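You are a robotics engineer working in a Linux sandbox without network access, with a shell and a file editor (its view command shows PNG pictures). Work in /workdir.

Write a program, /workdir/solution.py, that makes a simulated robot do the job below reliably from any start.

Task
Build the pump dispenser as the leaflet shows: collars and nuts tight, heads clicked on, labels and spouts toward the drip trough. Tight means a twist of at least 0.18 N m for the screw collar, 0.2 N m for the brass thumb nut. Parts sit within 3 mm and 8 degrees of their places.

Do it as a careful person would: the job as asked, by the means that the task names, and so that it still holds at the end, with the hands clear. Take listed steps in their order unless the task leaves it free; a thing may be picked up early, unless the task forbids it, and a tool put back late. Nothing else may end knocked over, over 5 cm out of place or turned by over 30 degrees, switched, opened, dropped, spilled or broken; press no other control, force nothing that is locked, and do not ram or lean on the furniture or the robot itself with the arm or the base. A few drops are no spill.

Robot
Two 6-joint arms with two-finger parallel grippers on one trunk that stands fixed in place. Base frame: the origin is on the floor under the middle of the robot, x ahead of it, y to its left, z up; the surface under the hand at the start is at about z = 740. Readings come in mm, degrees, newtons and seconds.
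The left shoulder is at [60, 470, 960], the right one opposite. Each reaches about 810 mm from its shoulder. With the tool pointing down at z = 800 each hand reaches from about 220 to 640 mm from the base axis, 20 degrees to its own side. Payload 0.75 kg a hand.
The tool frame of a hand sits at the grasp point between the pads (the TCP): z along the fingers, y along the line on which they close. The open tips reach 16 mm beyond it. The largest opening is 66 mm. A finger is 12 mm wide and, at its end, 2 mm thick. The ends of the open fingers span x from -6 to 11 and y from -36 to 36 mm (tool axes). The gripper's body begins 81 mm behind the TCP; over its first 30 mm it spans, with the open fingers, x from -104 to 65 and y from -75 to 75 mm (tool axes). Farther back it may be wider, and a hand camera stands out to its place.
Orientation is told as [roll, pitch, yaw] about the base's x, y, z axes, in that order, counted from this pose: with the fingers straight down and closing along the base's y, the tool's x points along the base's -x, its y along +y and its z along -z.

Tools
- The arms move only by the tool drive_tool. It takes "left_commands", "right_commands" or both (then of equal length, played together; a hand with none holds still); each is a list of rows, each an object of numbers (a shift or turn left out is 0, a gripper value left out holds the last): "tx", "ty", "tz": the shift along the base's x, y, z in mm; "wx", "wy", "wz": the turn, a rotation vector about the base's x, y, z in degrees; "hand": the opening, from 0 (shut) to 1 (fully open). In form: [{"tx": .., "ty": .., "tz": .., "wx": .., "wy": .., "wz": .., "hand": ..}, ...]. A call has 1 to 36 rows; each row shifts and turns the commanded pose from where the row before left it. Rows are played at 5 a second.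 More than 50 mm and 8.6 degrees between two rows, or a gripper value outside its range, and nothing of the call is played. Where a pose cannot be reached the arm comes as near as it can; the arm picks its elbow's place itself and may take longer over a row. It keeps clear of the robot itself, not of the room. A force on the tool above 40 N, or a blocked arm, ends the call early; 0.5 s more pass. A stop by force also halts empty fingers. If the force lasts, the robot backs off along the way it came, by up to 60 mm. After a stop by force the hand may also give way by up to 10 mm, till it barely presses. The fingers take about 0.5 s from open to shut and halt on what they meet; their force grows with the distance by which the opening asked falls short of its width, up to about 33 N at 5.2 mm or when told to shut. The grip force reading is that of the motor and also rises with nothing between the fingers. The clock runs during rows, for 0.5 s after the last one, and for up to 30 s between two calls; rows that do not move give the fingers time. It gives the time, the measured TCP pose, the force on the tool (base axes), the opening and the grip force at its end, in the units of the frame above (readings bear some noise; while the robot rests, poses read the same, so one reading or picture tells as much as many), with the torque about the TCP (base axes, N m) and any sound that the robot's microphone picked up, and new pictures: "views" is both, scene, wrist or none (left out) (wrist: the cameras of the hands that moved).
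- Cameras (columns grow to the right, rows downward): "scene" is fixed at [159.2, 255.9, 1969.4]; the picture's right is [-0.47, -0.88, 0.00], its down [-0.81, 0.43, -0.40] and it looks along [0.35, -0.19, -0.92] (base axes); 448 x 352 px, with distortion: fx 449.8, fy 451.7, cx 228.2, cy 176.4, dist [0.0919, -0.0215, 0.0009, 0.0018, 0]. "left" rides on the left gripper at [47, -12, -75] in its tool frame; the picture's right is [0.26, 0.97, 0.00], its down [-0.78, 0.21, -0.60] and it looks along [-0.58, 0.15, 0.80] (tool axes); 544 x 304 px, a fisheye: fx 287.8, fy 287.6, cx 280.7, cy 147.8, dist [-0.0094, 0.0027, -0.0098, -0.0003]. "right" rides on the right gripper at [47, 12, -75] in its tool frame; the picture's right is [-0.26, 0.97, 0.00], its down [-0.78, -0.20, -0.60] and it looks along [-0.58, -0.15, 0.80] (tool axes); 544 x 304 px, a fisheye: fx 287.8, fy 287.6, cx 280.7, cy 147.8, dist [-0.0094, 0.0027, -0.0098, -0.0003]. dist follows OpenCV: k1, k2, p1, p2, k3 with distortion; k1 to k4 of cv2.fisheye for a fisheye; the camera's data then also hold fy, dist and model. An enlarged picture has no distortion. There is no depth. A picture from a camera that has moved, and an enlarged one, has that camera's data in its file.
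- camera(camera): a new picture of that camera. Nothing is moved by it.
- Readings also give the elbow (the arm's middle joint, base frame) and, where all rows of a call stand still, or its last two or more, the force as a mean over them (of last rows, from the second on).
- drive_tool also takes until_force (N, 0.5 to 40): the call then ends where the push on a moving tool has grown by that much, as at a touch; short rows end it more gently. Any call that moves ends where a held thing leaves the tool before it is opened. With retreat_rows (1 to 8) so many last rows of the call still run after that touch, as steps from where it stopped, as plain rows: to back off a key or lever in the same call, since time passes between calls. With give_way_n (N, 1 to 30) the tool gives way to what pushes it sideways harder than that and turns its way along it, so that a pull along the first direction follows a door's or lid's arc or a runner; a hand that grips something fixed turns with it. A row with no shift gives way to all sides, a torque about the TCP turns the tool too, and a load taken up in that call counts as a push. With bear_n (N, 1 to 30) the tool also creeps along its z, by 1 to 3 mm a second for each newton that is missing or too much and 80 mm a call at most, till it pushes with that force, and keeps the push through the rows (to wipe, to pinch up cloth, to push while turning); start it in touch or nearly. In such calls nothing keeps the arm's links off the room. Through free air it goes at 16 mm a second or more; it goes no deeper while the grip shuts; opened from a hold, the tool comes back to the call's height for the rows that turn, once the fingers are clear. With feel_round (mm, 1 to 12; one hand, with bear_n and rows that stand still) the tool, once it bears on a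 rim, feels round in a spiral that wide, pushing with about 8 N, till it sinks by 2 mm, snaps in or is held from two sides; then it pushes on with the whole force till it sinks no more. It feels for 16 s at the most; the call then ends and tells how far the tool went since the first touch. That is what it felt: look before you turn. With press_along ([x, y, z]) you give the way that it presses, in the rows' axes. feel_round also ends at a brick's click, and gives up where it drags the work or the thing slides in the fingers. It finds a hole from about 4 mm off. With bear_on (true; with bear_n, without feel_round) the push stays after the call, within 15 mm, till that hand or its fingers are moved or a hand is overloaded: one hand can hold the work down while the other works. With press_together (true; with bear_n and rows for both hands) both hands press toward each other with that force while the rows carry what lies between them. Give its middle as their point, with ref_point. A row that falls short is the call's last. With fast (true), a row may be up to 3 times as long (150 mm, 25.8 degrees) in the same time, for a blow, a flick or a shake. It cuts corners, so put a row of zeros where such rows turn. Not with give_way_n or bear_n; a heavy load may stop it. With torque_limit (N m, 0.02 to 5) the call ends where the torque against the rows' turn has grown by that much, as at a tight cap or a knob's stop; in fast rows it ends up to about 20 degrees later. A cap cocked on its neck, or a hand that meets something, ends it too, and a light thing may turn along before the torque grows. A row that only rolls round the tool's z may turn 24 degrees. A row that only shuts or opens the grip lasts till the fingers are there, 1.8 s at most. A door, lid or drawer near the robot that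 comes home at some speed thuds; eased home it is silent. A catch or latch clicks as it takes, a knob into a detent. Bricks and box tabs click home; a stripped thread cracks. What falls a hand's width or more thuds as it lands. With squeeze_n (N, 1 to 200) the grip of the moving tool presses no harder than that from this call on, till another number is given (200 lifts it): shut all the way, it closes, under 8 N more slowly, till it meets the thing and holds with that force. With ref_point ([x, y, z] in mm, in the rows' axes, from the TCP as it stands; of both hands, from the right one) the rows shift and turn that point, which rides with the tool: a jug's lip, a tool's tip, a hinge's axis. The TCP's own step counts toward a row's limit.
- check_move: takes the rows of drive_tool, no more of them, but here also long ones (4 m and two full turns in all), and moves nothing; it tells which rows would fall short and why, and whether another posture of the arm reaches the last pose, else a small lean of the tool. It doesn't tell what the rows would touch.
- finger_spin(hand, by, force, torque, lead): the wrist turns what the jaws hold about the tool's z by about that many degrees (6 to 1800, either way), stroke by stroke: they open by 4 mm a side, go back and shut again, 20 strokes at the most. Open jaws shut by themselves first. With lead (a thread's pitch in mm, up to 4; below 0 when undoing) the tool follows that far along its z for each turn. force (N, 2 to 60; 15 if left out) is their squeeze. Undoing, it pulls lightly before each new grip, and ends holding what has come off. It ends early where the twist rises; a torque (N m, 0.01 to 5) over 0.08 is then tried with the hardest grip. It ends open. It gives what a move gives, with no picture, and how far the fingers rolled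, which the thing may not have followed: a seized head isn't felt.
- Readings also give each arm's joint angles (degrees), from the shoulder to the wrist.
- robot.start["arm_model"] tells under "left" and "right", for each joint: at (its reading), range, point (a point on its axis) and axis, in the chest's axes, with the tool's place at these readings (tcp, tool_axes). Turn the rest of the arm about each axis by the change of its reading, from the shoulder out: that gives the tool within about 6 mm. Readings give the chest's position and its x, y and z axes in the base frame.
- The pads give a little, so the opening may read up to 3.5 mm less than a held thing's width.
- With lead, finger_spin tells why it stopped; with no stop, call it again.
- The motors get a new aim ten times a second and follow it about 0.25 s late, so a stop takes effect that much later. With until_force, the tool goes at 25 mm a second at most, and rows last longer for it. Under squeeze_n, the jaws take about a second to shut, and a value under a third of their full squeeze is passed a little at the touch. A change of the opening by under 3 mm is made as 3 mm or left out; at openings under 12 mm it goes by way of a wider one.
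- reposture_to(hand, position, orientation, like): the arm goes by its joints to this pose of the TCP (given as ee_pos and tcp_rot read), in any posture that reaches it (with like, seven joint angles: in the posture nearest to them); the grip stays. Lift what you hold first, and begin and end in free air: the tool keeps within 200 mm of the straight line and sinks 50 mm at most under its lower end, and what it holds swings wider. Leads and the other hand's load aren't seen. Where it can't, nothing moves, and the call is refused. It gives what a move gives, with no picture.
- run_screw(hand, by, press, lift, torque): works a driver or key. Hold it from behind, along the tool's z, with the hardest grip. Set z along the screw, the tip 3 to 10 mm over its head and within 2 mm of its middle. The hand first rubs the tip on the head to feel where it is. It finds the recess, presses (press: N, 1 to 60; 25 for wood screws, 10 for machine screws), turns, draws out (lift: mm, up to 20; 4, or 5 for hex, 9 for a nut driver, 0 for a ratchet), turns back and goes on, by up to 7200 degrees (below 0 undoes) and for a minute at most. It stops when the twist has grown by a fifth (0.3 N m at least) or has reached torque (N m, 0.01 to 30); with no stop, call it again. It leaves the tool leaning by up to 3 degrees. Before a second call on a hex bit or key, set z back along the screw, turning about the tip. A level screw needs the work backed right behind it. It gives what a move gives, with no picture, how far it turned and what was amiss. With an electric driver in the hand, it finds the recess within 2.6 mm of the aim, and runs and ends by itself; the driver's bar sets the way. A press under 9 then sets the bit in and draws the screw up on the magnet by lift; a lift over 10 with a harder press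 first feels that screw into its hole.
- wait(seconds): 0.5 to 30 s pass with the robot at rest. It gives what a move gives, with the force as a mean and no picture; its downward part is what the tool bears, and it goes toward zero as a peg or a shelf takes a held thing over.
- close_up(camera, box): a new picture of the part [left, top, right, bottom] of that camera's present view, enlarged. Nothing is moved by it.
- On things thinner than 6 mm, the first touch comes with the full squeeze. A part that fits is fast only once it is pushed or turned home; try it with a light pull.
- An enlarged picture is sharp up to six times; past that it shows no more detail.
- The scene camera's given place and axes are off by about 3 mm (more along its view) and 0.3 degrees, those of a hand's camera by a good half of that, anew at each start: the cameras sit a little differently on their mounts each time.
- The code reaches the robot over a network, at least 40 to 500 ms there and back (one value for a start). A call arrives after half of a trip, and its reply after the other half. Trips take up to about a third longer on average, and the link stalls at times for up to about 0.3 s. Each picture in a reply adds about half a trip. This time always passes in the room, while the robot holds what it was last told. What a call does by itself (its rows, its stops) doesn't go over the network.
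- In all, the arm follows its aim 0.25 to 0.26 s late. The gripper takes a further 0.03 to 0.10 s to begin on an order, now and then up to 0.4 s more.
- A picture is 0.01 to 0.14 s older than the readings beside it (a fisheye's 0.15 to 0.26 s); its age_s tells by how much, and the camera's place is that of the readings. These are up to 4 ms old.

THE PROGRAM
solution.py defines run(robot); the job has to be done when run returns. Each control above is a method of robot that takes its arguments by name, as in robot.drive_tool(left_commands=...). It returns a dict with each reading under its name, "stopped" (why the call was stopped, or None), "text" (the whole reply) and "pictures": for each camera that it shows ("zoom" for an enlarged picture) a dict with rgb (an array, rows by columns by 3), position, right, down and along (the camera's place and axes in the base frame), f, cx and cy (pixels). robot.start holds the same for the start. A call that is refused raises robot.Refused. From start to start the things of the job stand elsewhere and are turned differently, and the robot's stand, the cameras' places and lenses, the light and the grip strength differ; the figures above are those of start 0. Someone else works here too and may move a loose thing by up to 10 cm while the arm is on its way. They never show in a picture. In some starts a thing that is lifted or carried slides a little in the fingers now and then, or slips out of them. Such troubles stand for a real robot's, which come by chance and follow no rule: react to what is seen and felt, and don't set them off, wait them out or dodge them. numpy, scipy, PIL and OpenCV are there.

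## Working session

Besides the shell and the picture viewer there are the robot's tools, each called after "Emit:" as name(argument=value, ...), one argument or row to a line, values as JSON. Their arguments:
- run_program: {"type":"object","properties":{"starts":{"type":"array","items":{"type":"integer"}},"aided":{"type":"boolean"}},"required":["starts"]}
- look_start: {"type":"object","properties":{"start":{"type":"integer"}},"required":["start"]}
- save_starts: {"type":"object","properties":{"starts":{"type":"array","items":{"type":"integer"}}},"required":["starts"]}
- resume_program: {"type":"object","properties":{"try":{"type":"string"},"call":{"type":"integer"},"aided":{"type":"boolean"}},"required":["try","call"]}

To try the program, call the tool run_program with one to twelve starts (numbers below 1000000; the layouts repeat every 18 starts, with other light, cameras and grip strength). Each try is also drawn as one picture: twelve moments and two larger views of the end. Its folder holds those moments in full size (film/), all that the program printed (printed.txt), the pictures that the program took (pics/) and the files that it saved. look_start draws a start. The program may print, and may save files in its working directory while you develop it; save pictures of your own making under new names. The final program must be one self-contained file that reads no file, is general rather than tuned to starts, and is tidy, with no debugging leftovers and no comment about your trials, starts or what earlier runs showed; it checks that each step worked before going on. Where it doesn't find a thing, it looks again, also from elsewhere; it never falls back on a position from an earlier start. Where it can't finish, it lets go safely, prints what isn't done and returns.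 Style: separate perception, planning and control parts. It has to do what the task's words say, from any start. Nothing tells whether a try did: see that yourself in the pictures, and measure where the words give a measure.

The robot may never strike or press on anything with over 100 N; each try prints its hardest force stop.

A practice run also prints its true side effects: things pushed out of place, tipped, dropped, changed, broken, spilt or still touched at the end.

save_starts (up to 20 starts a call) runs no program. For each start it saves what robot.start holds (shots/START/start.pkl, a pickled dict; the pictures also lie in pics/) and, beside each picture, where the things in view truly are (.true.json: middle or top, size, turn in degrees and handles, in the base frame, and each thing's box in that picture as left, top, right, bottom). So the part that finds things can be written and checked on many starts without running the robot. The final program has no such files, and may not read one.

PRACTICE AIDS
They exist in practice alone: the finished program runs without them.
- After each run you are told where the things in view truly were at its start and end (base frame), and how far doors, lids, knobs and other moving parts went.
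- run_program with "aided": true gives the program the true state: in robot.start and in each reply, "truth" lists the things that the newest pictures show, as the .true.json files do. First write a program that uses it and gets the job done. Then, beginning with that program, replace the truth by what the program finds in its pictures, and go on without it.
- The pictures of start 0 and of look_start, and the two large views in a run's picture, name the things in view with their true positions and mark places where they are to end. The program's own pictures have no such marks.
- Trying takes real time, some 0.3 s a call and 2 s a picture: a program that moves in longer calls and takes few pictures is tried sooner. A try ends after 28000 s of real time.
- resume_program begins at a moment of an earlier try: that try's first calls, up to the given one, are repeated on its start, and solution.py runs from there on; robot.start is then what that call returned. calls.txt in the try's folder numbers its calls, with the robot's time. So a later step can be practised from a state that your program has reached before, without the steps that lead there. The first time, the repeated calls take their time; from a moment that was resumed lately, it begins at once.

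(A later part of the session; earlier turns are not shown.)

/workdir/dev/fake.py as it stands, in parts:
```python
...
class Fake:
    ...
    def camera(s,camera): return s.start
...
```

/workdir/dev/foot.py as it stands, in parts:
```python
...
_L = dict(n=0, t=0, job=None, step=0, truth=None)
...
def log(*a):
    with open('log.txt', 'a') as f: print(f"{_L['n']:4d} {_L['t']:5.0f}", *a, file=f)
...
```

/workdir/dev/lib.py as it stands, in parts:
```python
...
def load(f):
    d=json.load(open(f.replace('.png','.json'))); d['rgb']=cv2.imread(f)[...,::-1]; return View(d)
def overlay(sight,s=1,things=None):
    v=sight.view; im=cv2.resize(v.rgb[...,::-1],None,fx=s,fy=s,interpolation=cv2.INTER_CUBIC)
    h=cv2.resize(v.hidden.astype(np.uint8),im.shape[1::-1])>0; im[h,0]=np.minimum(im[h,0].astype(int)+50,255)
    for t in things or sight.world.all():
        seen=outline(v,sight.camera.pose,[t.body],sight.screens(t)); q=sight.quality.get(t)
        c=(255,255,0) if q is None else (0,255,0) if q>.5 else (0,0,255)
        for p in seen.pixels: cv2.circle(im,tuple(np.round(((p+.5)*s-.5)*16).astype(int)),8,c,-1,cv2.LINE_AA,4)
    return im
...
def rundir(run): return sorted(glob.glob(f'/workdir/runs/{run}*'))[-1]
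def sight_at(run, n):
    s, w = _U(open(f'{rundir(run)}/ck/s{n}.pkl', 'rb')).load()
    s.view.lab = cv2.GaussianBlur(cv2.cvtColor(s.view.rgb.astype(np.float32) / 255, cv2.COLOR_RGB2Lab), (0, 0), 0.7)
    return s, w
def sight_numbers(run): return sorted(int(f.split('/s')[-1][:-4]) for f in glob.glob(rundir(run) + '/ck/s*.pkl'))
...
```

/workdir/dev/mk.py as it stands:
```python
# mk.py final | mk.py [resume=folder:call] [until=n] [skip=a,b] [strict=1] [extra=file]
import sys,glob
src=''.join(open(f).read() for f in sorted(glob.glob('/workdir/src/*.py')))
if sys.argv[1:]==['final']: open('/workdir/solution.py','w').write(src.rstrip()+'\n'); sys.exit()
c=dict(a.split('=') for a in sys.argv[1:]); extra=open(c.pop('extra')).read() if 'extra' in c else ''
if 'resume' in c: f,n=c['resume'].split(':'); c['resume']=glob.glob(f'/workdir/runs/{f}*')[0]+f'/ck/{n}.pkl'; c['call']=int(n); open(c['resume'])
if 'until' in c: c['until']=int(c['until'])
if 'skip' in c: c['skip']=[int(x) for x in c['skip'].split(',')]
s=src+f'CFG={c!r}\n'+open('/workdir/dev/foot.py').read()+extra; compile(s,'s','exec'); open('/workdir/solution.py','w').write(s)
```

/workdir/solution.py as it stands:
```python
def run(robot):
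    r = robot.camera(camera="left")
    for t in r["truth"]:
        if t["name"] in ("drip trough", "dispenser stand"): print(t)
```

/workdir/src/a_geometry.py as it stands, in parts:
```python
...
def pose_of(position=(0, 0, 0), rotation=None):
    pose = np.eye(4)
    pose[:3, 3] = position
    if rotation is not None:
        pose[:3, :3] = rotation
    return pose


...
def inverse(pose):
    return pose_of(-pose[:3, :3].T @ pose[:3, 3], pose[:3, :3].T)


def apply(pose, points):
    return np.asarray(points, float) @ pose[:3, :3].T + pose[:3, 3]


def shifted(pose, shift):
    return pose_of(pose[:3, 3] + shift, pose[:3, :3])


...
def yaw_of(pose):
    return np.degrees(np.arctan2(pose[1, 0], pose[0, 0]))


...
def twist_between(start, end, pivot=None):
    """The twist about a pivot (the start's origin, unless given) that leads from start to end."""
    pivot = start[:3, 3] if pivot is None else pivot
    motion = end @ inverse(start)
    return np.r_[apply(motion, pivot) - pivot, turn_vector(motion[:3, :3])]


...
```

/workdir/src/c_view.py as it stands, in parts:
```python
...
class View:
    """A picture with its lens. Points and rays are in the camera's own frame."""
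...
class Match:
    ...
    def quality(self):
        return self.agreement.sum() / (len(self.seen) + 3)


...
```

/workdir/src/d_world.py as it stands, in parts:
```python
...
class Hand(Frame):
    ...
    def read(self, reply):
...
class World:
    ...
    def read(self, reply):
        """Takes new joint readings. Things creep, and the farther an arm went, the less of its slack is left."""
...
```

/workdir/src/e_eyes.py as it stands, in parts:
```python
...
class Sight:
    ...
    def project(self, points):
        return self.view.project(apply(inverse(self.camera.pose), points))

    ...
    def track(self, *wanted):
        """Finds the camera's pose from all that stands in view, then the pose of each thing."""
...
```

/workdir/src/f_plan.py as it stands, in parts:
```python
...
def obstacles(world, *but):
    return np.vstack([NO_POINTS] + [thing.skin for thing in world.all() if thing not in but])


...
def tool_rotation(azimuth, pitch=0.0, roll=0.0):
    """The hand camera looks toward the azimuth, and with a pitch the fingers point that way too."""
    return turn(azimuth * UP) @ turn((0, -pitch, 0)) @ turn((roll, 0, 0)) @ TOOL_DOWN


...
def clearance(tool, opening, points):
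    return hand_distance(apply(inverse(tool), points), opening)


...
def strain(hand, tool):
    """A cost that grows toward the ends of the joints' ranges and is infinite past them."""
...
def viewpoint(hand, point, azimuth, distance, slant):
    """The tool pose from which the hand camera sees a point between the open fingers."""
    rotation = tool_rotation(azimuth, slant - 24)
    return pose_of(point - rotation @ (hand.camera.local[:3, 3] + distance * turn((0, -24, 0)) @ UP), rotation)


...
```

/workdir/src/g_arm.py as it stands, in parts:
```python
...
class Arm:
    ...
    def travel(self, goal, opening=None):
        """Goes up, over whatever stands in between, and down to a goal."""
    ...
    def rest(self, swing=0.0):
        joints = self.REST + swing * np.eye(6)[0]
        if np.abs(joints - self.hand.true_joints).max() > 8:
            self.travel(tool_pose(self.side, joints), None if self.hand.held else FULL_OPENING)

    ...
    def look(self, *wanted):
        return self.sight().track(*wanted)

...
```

Emit:
resume_program(
  try="022_start46",
  call=96,
  aided=true,
)

```text
start 46: the program ran to its end; ended at 175 s after 1 calls; force stops 0; side effects: none; picture: runs/024_start46/film.png
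truly, at the start (base frame, mm): dispenser stand middle [596.0, 96.0, 812.0], turned -105.0 degrees; drip trough middle [413.0, 89.0, 749.0], turned -82.0 degrees; shampoo flask middle [333.0, 154.0, 793.0], turned -57.0 degrees; dip tube middle [569.0, 437.0, 821.0], turned -70.0 degrees; conditioner flask middle [349.0, 287.0, 793.0], turned -89.0 degrees; dip tube middle [589.0, 380.0, 821.0], turned -70.0 degrees; body wash flask middle [452.0, 372.0, 793.0], turned -101.0 degrees; dip tube middle [610.0, 324.0, 821.0], turned -70.0 degrees; locking bar middle [683.0, -215.0, 762.0], turned -79.0 degrees; screw collar middle [389.0, -49.0, 748.0], turned -110.0 degrees; pump head middle [463.0, -69.0, 751.0], turned -76.0 degrees; screw collar middle [426.0, -161.0, 748.0], turned -114.0 degrees; pump head middle [569.0, -98.0, 751.0], turned -105.0 degrees; screw collar middle [493.0, -273.0, 748.0], turned -84.0 degrees; pump head middle [579.0, -184.0, 751.0], turned -48.0 degrees; brass thumb nut middle [437.0, -314.0, 747.0], turned -57.0 degrees
truly, at the end (base frame, mm): dispenser stand middle [408.0, 179.0, 812.0], turned -112.0 degrees; drip trough middle [377.0, 188.0, 762.0], turned -112.0 degrees; shampoo flask middle [348.0, 458.0, 793.0], turned -57.0 degrees; dip tube middle [569.0, 437.0, 821.0], turned -70.0 degrees; conditioner flask middle [467.0, 520.0, 793.0], turned -88.0 degrees; dip tube middle [589.0, 380.0, 821.0], turned -70.0 degrees; dip tube middle [610.0, 324.0, 821.0], turned -70.0 degrees; locking bar middle [683.0, -215.0, 762.0], turned -79.0 degrees; screw collar middle [389.0, -49.0, 748.0], turned -110.0 degrees; pump head middle [463.0, -69.0, 751.0], turned -76.0 degrees; screw collar middle [426.0, -161.0, 748.0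], turned -114.0 degrees; pump head middle [569.0, -98.0, 751.0], turned -105.0 degrees; screw collar middle [493.0, -273.0, 748.0], turned -84.0 degrees; brass thumb nut middle [437.0, -314.0, 747.0], turned -57.0 degrees; brass thumb nut middle [409.0, -227.0, 747.0], turned -61.0 degrees; pump holder middle [589.0, 380.0, 794.0], turned -70.0 degrees
{'name': 'dispenser stand', 'centre': [408.0, 179.0, 812.0], 'size': [256.0, 114.0, 144.0], 'yaw': -112.0, 'tilt': 0, 'foot_top_z': [740.0, 884.0]}
{'name': 'drip trough', 'centre': [377.0, 188.0, 762.0], 'size': [190.0, 33.0, 18.0], 'yaw': -112.0, 'tilt': 2, 'foot_top_z': [750.0, 773.0]}
```

Emit:
resume_program(
  try="023_start87",
  call=127,
  aided=true,
)

```text
start 87: the program ran to its end; ended at 219 s after 1 calls; force stops 0; side effects: none; picture: runs/025_start87/film.png
truly, at the start (base frame, mm): dispenser stand middle [580.0, 83.0, 812.0], turned -90.0 degrees; drip trough middle [462.0, 54.0, 749.0], turned -106.0 degrees; shampoo flask middle [381.0, 250.0, 793.0], turned -71.0 degrees; dip tube middle [558.0, 380.0, 821.0], turned -98.0 degrees; conditioner flask middle [431.0, 319.0, 793.0], turned -101.0 degrees; dip tube middle [550.0, 320.0, 821.0], turned -98.0 degrees; body wash flask middle [400.0, 429.0, 793.0], turned -85.0 degrees; dip tube middle [541.0, 261.0, 821.0], turned -98.0 degrees; locking bar middle [714.0, -240.0, 762.0], turned -67.0 degrees; screw collar middle [330.0, -43.0, 748.0], turned -84.0 degrees; pump head middle [526.0, -157.0, 751.0], turned -81.0 degrees; screw collar middle [362.0, -136.0, 748.0], turned -110.0 degrees; pump head middle [435.0, -146.0, 751.0], turned -63.0 degrees; screw collar middle [434.0, -264.0, 748.0], turned -119.0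 degrees; pump head middle [572.0, -216.0, 751.0], turned -77.0 degrees; brass thumb nut middle [580.0, -323.0, 747.0], turned -115.0 degrees
truly, at the end (base frame, mm): dispenser stand middle [386.0, 158.0, 812.0], turned -99.0 degrees; drip trough middle [354.0, 162.0, 761.0], turned -98.0 degrees; shampoo flask middle [529.0, 499.0, 793.0], turned -69.0 degrees; dip tube middle [558.0, 380.0, 821.0], turned -98.0 degrees; conditioner flask middle [369.0, 558.0, 793.0], turned -102.0 degrees; dip tube middle [550.0, 320.0, 821.0], turned -98.0 degrees; body wash flask middle [400.0, 429.0, 793.0], turned -85.0 degrees; dip tube middle [541.0, 261.0, 821.0], turned -98.0 degrees; locking bar middle [714.0, -240.0, 762.0], turned -67.0 degrees; screw collar middle [265.0, -31.0, 748.0], turned -118.0 degrees; pump head middle [526.0, -157.0, 751.0], turned -81.0 degrees; screw collar middle [362.0, -136.0, 748.0], turned -110.0 degrees; pump head middle [435.0, -146.0, 751.0], turned -63.0 degrees; screw collar middle [434.0, -264.0, 748.0], turned -119.0 degrees; pump head middle [572.0, -216.0, 751.0], turned -77.0 degrees; brass thumb nut middle [580.0, -323.0, 747.0], turned -115.0 degrees
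{'name': 'dispenser stand', 'centre': [386.0, 158.0, 812.0], 'size': [256.0, 114.0, 144.0], 'yaw': -99.0, 'tilt': 0, 'foot_top_z': [740.0, 884.0]}
{'name': 'drip trough', 'centre': [354.0, 162.0, 761.0], 'size': [190.0, 33.0, 18.0], 'yaw': -98.0, 'tilt': 9, 'foot_top_z': [750.0, 773.0]}
```

```bash
cd /workdir
cat dev/x4.py; cat runs/019_start10/printed.txt runs/020_start10/printed.txt | head -30 | cut -c1-250
cat > dev/t33.py <<'E'
exec(open('/workdir/dev/lib.py').read())
def rect(s,thing,z,xr,yr,k=5):
    x,y=np.meshgrid(np.arange(*xr,1/k),np.arange(*yr,1/k),indexing='ij'); p=apply(thing.pose,np.dstack([x,y,0*x+z]))
    return cv2.remap(s.view.rgb[...,::-1].copy(),s.project(p).astype(np.float32),None,cv2.INTER_CUBIC)
if __name__=='__main__':
  for run in ('023_start87','023_start62'):
    for n in sight_numbers(run):
        if 70<n<115:
            s,w=sight_at(run,n)
            if w and w[0].kind is STAND: s.track(*w); print(run,n,apply(inverse(w[0].pose),s.camera.position),s.quality.get(w[0]))
E
python dev/t33.py
```

```text
def run(robot):
    P0 = pose_of(robot.start['right_ee_pos'], Rotation.from_euler('xyz', robot.start['right_tcp_rot'], degrees=True).as_matrix() @ TOOL_DOWN); out = []
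    def ok(P):
        hi = pose_of((330, -100, 950), P[:3, :3]); hi2 = shifted(P, (80, 0, 60))
        rows = [dict(zip(Arm.ROW_KEYS, twist_between(a, b).tolist())) for a, b in ((P0, hi), (hi, hi2), (hi2, P))]
        t = robot.check_move(right_commands=rows)['text']; return t
    for y in (0, -150):
        for az, pitch, roll in ((90, 0, 0), (0, 0, 0), (170, 0, 0), (90, 0, -25), (0, 25, 0), (0, 45, 0)):
            for z in (760, 860):
                s = ''
                for x in (320, 290, 260, 230, 200):
                    t = ok(pose_of((x, y, z), tool_rotation(az, pitch, roll)))
                    s += 'B' if 'body' in t else 'x' if 'short by' in t else '.'
                    if 'body' in t and not out: out.append(t)
                log(y, az, pitch, roll, z, s)
    log(out, t)
Traceback (most recent call last):
  File "solution.py", line 2357, in run
    hand = Hand(World(robot.start), 'right', robot.start); P0 = hand.reading; out = []
                ~~~~~^^^^^^^^^^^^^
  File "solution.py", line 912, in __init__
    self.hands = {side: Hand(self, side, start) for side in SIDES}
                        ~~~~^^^^^^^^^^^^^^^^^^^
  File "solution.py", line 866, in __init__
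    mount = inverse(self.reading) @ View(start["pictures"][side]).pose
                                         ~~~~~~~~~~~~~~~~~^^^^^^
KeyError: 'left'
023_start87 85 [-65.26  19.22 140.37] 0.7984420832019873
023_start87 90 [-65.08  -3.09 137.26] 0.7987209613585641
023_start87 92 [ -5.39  32.18 161.42] 0.6853984707015156
023_start87 97 [-15.8   33.55 160.48] 0.6160547204630864
023_start87 99 [  0.98  57.93 158.47] 0.6657633511011775
023_start87 104 [ -1.58  53.96 156.48] 0.7199513326099841
023_start62 72 [-94.29  55.33 112.55] 0.7163208276283664
023_start62 77 [-100.59   57.92  112.69] 0.21501864158468467
023_start62 83 [ 17.35  80.55 150.65] 0.7551206466258493
023_start62 88 [ 23.92  80.69 150.33] 0.6635271901596405
023_start62 90 [ 37.28  43.15 164.48] 0.6745922590458413
023_start62 95 [ 39.26  40.1  163.67] 0.6821985259454064
```

```bash
cd /workdir && cat runs/020_start10/log.txt | cut -c1-700 | awk '{printf "%s | ", $0} END{print ""}' | sed 's/  */ /g' | cut -c1-2200
cat > dev/t34.py <<'E'
exec(open('/workdir/dev/t33.py').read().split("if __name")[0])
ims=[]
for run,n in (('023_start87',85),('023_start87',90),('023_start87',92),('023_start87',104),('023_start62',83),('023_start62',95)):
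    s,w=sight_at(run,n); s.track(*w); im=rect(s,w[0],15,(-62,-4),(-110,110),6); im=cv2.normalize(im,None,0,255,cv2.NORM_MINMAX)
    for x in (-53,-50,-16,-13):
        for y in range(-100,101,10): cv2.circle(im,(int((y+110)*6),int((x+62)*6)),1,(0,0,255),-1)
    for y in (-99,-96,96,99):
        for x in range(-50,-15,8): cv2.circle(im,(int((y+110)*6),int((x+62)*6)),1,(0,0,255),-1)
    ims.append(im)
cv2.imwrite('view/a.png',np.vstack([ims[0],np.hstack([ims[2][:,:660],ims[3][:,:660]]),np.hstack([ims[4][:,:660],ims[5][:,:660]])]))
E
python dev/t34.py
```

```text
 0 0 0 90 0 0 760 ...BB | 0 0 0 90 0 0 860 ..... | 0 0 0 0 0 0 760 ....B | 0 0 0 0 0 0 860 ..... | 0 0 0 170 0 0 760 ....B | 0 0 0 170 0 0 860 x.... | 0 0 0 90 0 -25 760 ..BBB | 0 0 0 90 0 -25 860 ..... | 0 0 0 0 25 0 760 ..BBB | 0 0 0 0 25 0 860 ..... | 0 0 0 0 45 0 760 ..BBB | 0 0 0 0 45 0 860 ..... | 0 0 -150 90 0 0 760 ...BB | 0 0 -150 90 0 0 860 ..... | 0 0 -150 0 0 0 760 ....B | 0 0 -150 0 0 0 860 ..... | 0 0 -150 170 0 0 760 ....B | 0 0 -150 170 0 0 860 ..... | 0 0 -150 90 0 -25 760 ..BBB | 0 0 -150 90 0 -25 860 ..... | 0 0 -150 0 25 0 760 ..BBB | 0 0 -150 0 25 0 860 ..... | 0 0 -150 0 45 0 760 ..BBB | 0 0 -150 0 45 0 860 ..... | 0 0 ["right hand would fall short: row 3 (row 3: the arm would meet the robot's body; short by 9.0 mm and 0.0 degrees; no clear posture reaches the last pose from here; it does with the tool turned by [-11.0, 11.0, 0.0] degrees about the base axes)"] every row is in reach | 
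```

View /workdir/view/a.png

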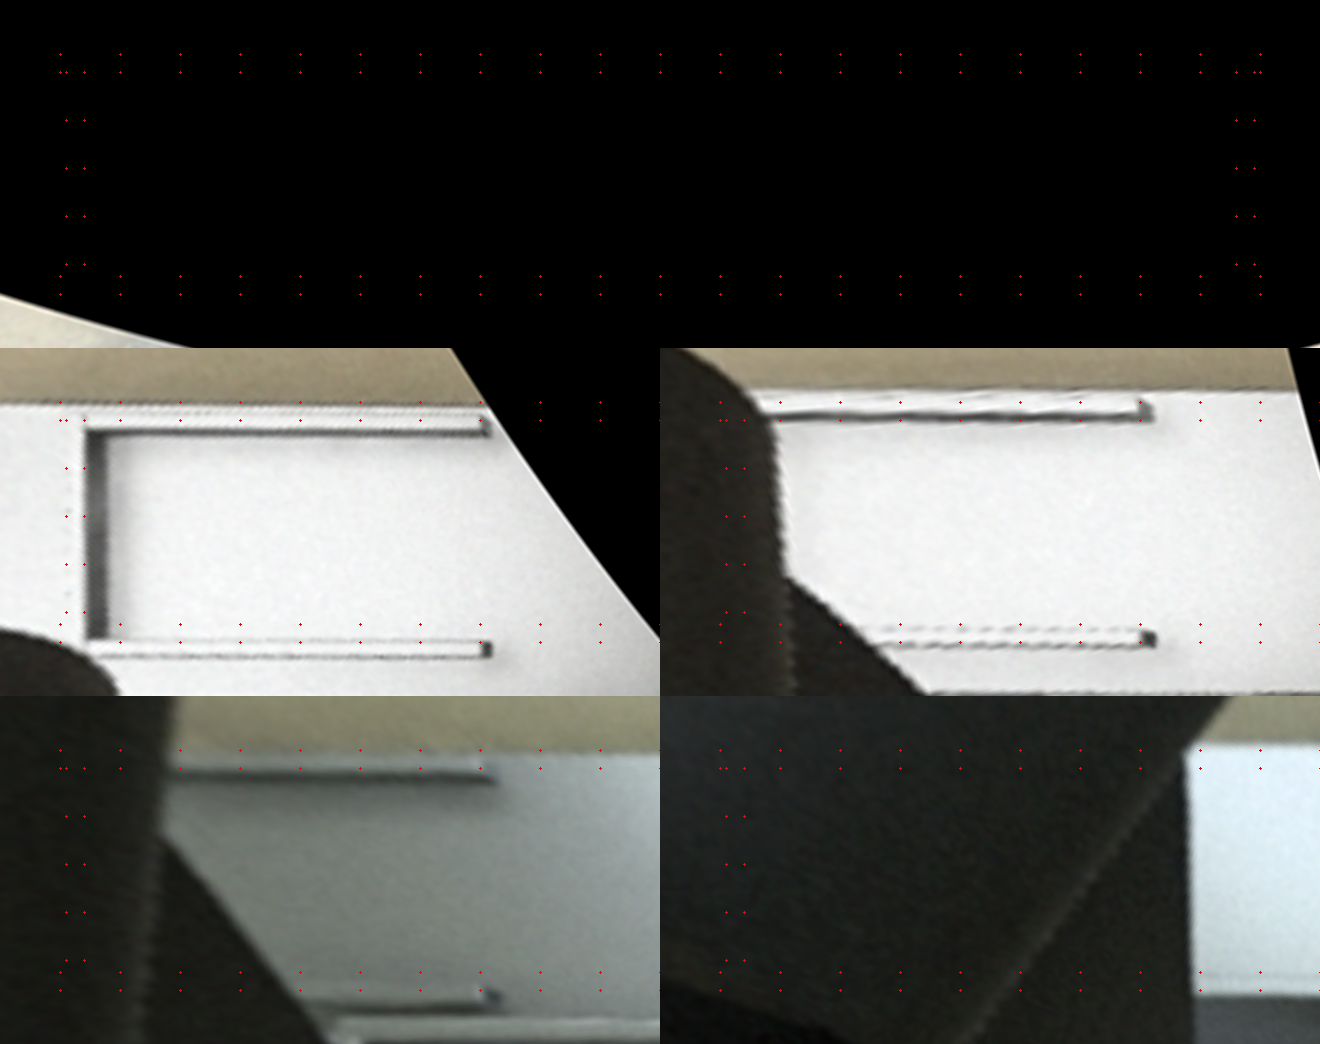

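```bash
cd /workdir && cat > dev/x6.py <<'E'
def _fit(s, place):
    arm = s.builder; hand = arm.hand; tr = s.world.all(TROUGH)[0]
    def shot(thing, local, az, dist, slant):
        p = apply(thing.pose, local); tool = viewpoint(hand, p, yaw_of(thing.pose) + az, dist, slant)
        if strain(hand, tool) == np.inf or clearance(tool, 66, obstacles(s.world)) < 10: return log('skip', az, dist, slant)
        arm.travel(tool, 66); sg = arm.look(thing); c = sg.project(p)
        box = np.r_[np.clip(c - (110, 62), 0, (544 - 220, 304 - 124))]; z = s.robot.close_up(camera='left', box=[int(v) for v in (*box, *(box + (220, 124)))])
        pickle.dump(z['pictures']['zoom'], open(f"ck/z{_L['n'] - 1}.pkl", 'wb'))
    for a in ((0, 240, 5), (0, 230, 45), (-90, 240, 10), (180, 250, 10)): shot(s.stand, (-33, 0, 15), *a)
    for a in ((-90, 190, 35), (-30, 170, 30), (0, 170, 50)): shot(s.stand, (-33, -70, 15), *a)
    for a in ((90, 190, 25), (0, 170, 30), (-90, 190, 40)): shot(s.stand, (-33, 70, 15), *a)
    for a in ((0, 200, 5), (180, 200, 45), (-90, 200, 10)): shot(tr, (0, 0, 9), *a)
    for a in ((-90, 150, 45), (90, 150, 45), (150, 150, 45)): shot(tr, (0, -70, 9), *a)
    arm.rest(); P0 = arm.command
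    def ok(P):
        hi = pose_of((330, 150, 950), P[:3, :3]); hi2 = shifted(P, (80, 0, 60))
        rows = [dict(zip(Arm.ROW_KEYS, twist_between(a, b).tolist())) for a, b in ((P0, hi), (hi, hi2), (hi2, P))]
        t = s.robot._r.check_move(left_commands=rows)['text']; return 'B' if 'body' in t else 'x' if 'short by' in t else '.'
    for y in (50, 200, 300):
        for az, pitch, roll in ((270, 0, 0), (0, 0, 0), (190, 0, 0), (270, 0, 20), (270, 0, -20), (0, -25, 0), (190, 25, 0), (190, 45, 0)):
            log('K', y, az, pitch, roll, tool_rotation(az, pitch, roll)[0, 2].round(2), ''.join(ok(pose_of((x, y, 760), tool_rotation(az, pitch, roll))) for x in (250, 235, 220, 205, 190, 175)))
Job.fit = _fit
_off = lambda *a: 0
E
python dev/mk.py resume=023_start87:104 until=2 strict=1 extra=dev/x6.py
```

```text
(no output)
```

Emit:
resume_program(
  try="023_start87",
  call=104,
  aided=true,
)

```text
start 87: the program ran to its end; ended at 277 s after 188 calls; force stops 0; side effects: none; picture: runs/026_start87/film.png
truly, at the start (base frame, mm): dispenser stand middle [580.0, 83.0, 812.0], turned -90.0 degrees; drip trough middle [462.0, 54.0, 749.0], turned -106.0 degrees; shampoo flask middle [381.0, 250.0, 793.0], turned -71.0 degrees; dip tube middle [558.0, 380.0, 821.0], turned -98.0 degrees; conditioner flask middle [431.0, 319.0, 793.0], turned -101.0 degrees; dip tube middle [550.0, 320.0, 821.0], turned -98.0 degrees; body wash flask middle [400.0, 429.0, 793.0], turned -85.0 degrees; dip tube middle [541.0, 261.0, 821.0], turned -98.0 degrees; locking bar middle [714.0, -240.0, 762.0], turned -67.0 degrees; screw collar middle [330.0, -43.0, 748.0], turned -84.0 degrees; pump head middle [526.0, -157.0, 751.0], turned -81.0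 degrees; screw collar middle [362.0, -136.0, 748.0], turned -110.0 degrees; pump head middle [435.0, -146.0, 751.0], turned -63.0 degrees; screw collar middle [434.0, -264.0, 748.0], turned -119.0 degrees; pump head middle [572.0, -216.0, 751.0], turned -77.0 degrees; brass thumb nut middle [580.0, -323.0, 747.0], turned -115.0 degrees
truly, at the end (base frame, mm): dispenser stand middle [386.0, 158.0, 812.0], turned -99.0 degrees; drip trough middle [278.0, 252.0, 749.0], turned -91.0 degrees; shampoo flask middle [529.0, 499.0, 793.0], turned -69.0 degrees; dip tube middle [558.0, 380.0, 821.0], turned -98.0 degrees; dip tube middle [550.0, 320.0, 821.0], turned -98.0 degrees; body wash flask middle [400.0, 429.0, 793.0], turned -85.0 degrees; dip tube middle [541.0, 261.0, 821.0], turned -98.0 degrees; locking bar middle [714.0, -240.0, 762.0], turned -67.0 degrees; screw collar middle [265.0, -31.0, 748.0], turned -118.0 degrees; pump head middle [526.0, -157.0, 751.0], turned -81.0 degrees; screw collar middle [362.0, -136.0, 748.0], turned -110.0 degrees; pump head middle [435.0, -146.0, 751.0], turned -63.0 degrees; screw collar middle [434.0, -264.0, 748.0], turned -119.0 degrees; pump head middle [572.0, -216.0, 751.0], turned -77.0 degrees; brass thumb nut middle [580.0, -323.0, 747.0], turned -115.0 degrees; brass thumb nut middle [618.0, -375.0, 747.0], turned -125.0 degrees
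```

```bash
cd /workdir && grep ' K \|skip\|look' runs/026*/log.txt | cut -c1-70 | sed 's/  */ /g' | paste - - -
```

```text
 107 193 look 0.6s stand 0.64 d1.1/0.5 | rac73 tro80 bod78 con72	 110 198 look 0.5s stand 0.72 d2.1/0.2 | rac81 tro90 bod83 lea96 	 113 202 look 0.6s stand 0.67 d1.9/0.4 | rac71 tub73 col90
 116 205 look 0.4s stand 0.66 d0.5/0.1 | tro69 bod81 col89 hea91	 119 210 look 0.4s stand 0.68 d0.9/0.3 | col82 col83 hea82 hea86	 122 214 look 0.6s stand 0.69 d0.2/0.2 | rac69 col83 hea86 hea79
 125 218 look 0.7s stand 0.72 d1.4/0.2 | tro80 lea96 col89	 128 223 look 0.4s stand 0.74 d2.9/0.8 | rac80 tro44 sha81 bod89	 131 227 look 0.4s stand 0.70 d1.2/0.2 | rac78 bod85
 132 227 skip -90 190 40	 134 231 look 0.2s troug 0.96 d0.9/0.2 | sta79	 135 231 skip 180 200 45
 137 235 look 0.3s troug 0.92 d0.5/0.2 | sta68 rac75	 140 239 look 0.6s troug 0.92 d0.8/0.4 | sta69 col78 hea86 hea83	 143 245 look 0.5s troug 0.88 d1.1/0.4 | sta70 bod88 con89
 146 252 look 0.3s troug 0.65 d0.9/0.4 | 	 148 258 K 50 270 0 0 0.0 BBBBBB	 148 258 K 50 0 0 0 0.0 ..BBBB
 148 258 K 50 190 0 0 0.0 ...BBB	 148 258 K 50 270 0 20 0.34 BBBBBB	 148 258 K 50 270 0 -20 -0.34 ...BBB
 148 258 K 50 0 -25 0 -0.42 .....B	 148 258 K 50 190 25 0 -0.42 .....B	 148 258 K 50 190 45 0 -0.7 .....B
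 148 258 K 200 270 0 0 0.0 .BBBBB	 148 258 K 200 0 0 0 0.0 ..BBBB	 148 258 K 200 190 0 0 0.0 ...BBB
 148 258 K 200 270 0 20 0.34 BBBBBB	 148 258 K 200 270 0 -20 -0.34 ...BBB	 148 258 K 200 0 -25 0 -0.42 .....B
 148 258 K 200 190 25 0 -0.42 .....B	 148 258 K 200 190 45 0 -0.7 .....B	 148 258 K 300 270 0 0 0.0 .BBBBB
 148 258 K 300 0 0 0 0.0 ..BBBB	 148 258 K 300 190 0 0 0.0 ...BBB	 148 258 K 300 270 0 20 0.34 BBBBBB
 148 258 K 300 270 0 -20 -0.34 ...BBB	 148 258 K 300 0 -25 0 -0.42 .....B	 148 258 K 300 190 25 0 -0.42 ....BB
 148 258 K 300 190 45 0 -0.7 .....B		
```

```bash
cd /workdir && mkdir -p keep/r026 && cp runs/026*/ck/[sz]*.pkl keep/r026/ && cat > dev/t34.py <<'E'
exec(open('/workdir/dev/t33.py').read().split("if __name")[0])
def zoom_at(run,n):
    s,w=sight_at(run,n); s.track(*w); z=View(pickle.load(open(f'{rundir(run)}/ck/z{n}.pkl','rb')))
    s2=copy.copy(s); s2.view=z; s2.camera=copy.copy(s.camera); s2.camera.local=s.camera.local@inverse(s.view.pose)@z.pose; return s,s2,w[0]
if __name__=='__main__':
  ims=[]
  for n,sg in ((107,-1),(113,-1),(119,-1),(122,-1),(125,-1),(116,-1),(107,1),(128,1),(131,1)):
    s,z,t=zoom_at('026',n); y0=-105 if sg<0 else 30; im=rect(z,t,15,(-62,-4),(y0,y0+75),7); im=cv2.normalize(im,None,0,255,cv2.NORM_MINMAX)
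    for x in (-53,-50,-16,-13):
        for y in range(-100,101,10): cv2.circle(im,(int((y-y0)*7),int((x+62)*7)),1,(0,0,255),-1)
    for y in (-99,-96,96,99):
        for x in range(-50,-15,8): cv2.circle(im,(int((y-y0)*7),int((x+62)*7)),1,(0,0,255),-1)
    cv2.putText(im,f'{n} {apply(inverse(t.pose),s.camera.position).round()}',(130,200),0,.5,(255,0,0)); ims.append(im)
  cv2.imwrite('view/a.png',np.vstack([np.hstack(ims[i:i+3]) for i in (0,3,6)]))
E
python dev/t34.py
```

```text
(no output)
```

View /workdir/view/a.png

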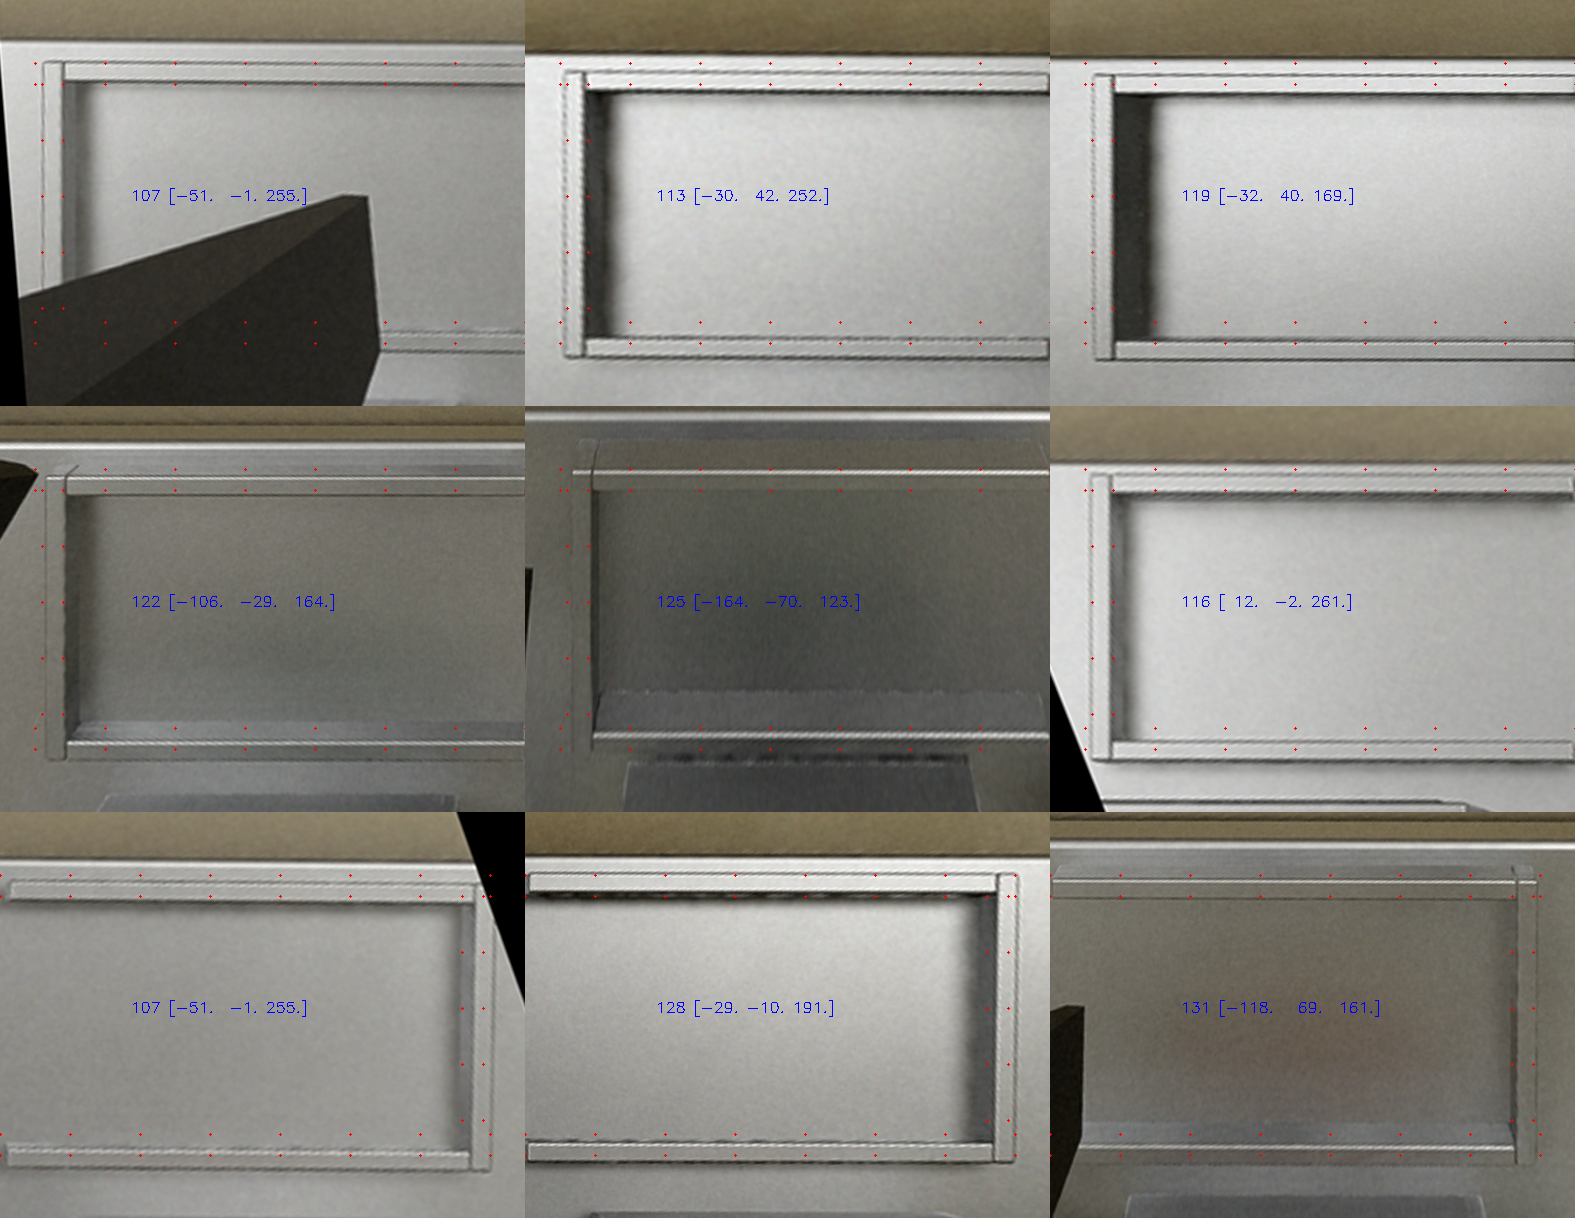

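```bash
cd /workdir && cat > dev/t35.py <<'E'
exec(open('/workdir/dev/t34.py').read().split("if __name")[0].replace('.split("if __name")[0])','')) if 0 else None
src=open('/workdir/dev/t34.py').read(); exec(src[:src.rindex("if __name")])
ims=[]
for n in (119,113):
    s,z,t=zoom_at('026',n); a=overlay(s,3,[t])[:800,450:1250]; b=overlay(z,1.5,[t]); print(z.view.size); ims.append(a)
for n in (110,122):
    s,z,t=zoom_at('026',n); b=overlay(z,800/z.view.size[0],[t]); ims.append(b)
cv2.imwrite('view/a.png',np.vstack([np.hstack(ims[:2]),np.hstack(ims[2:])]))
E
python dev/t35.py
```

```text
[544 544]
[544 544]
```

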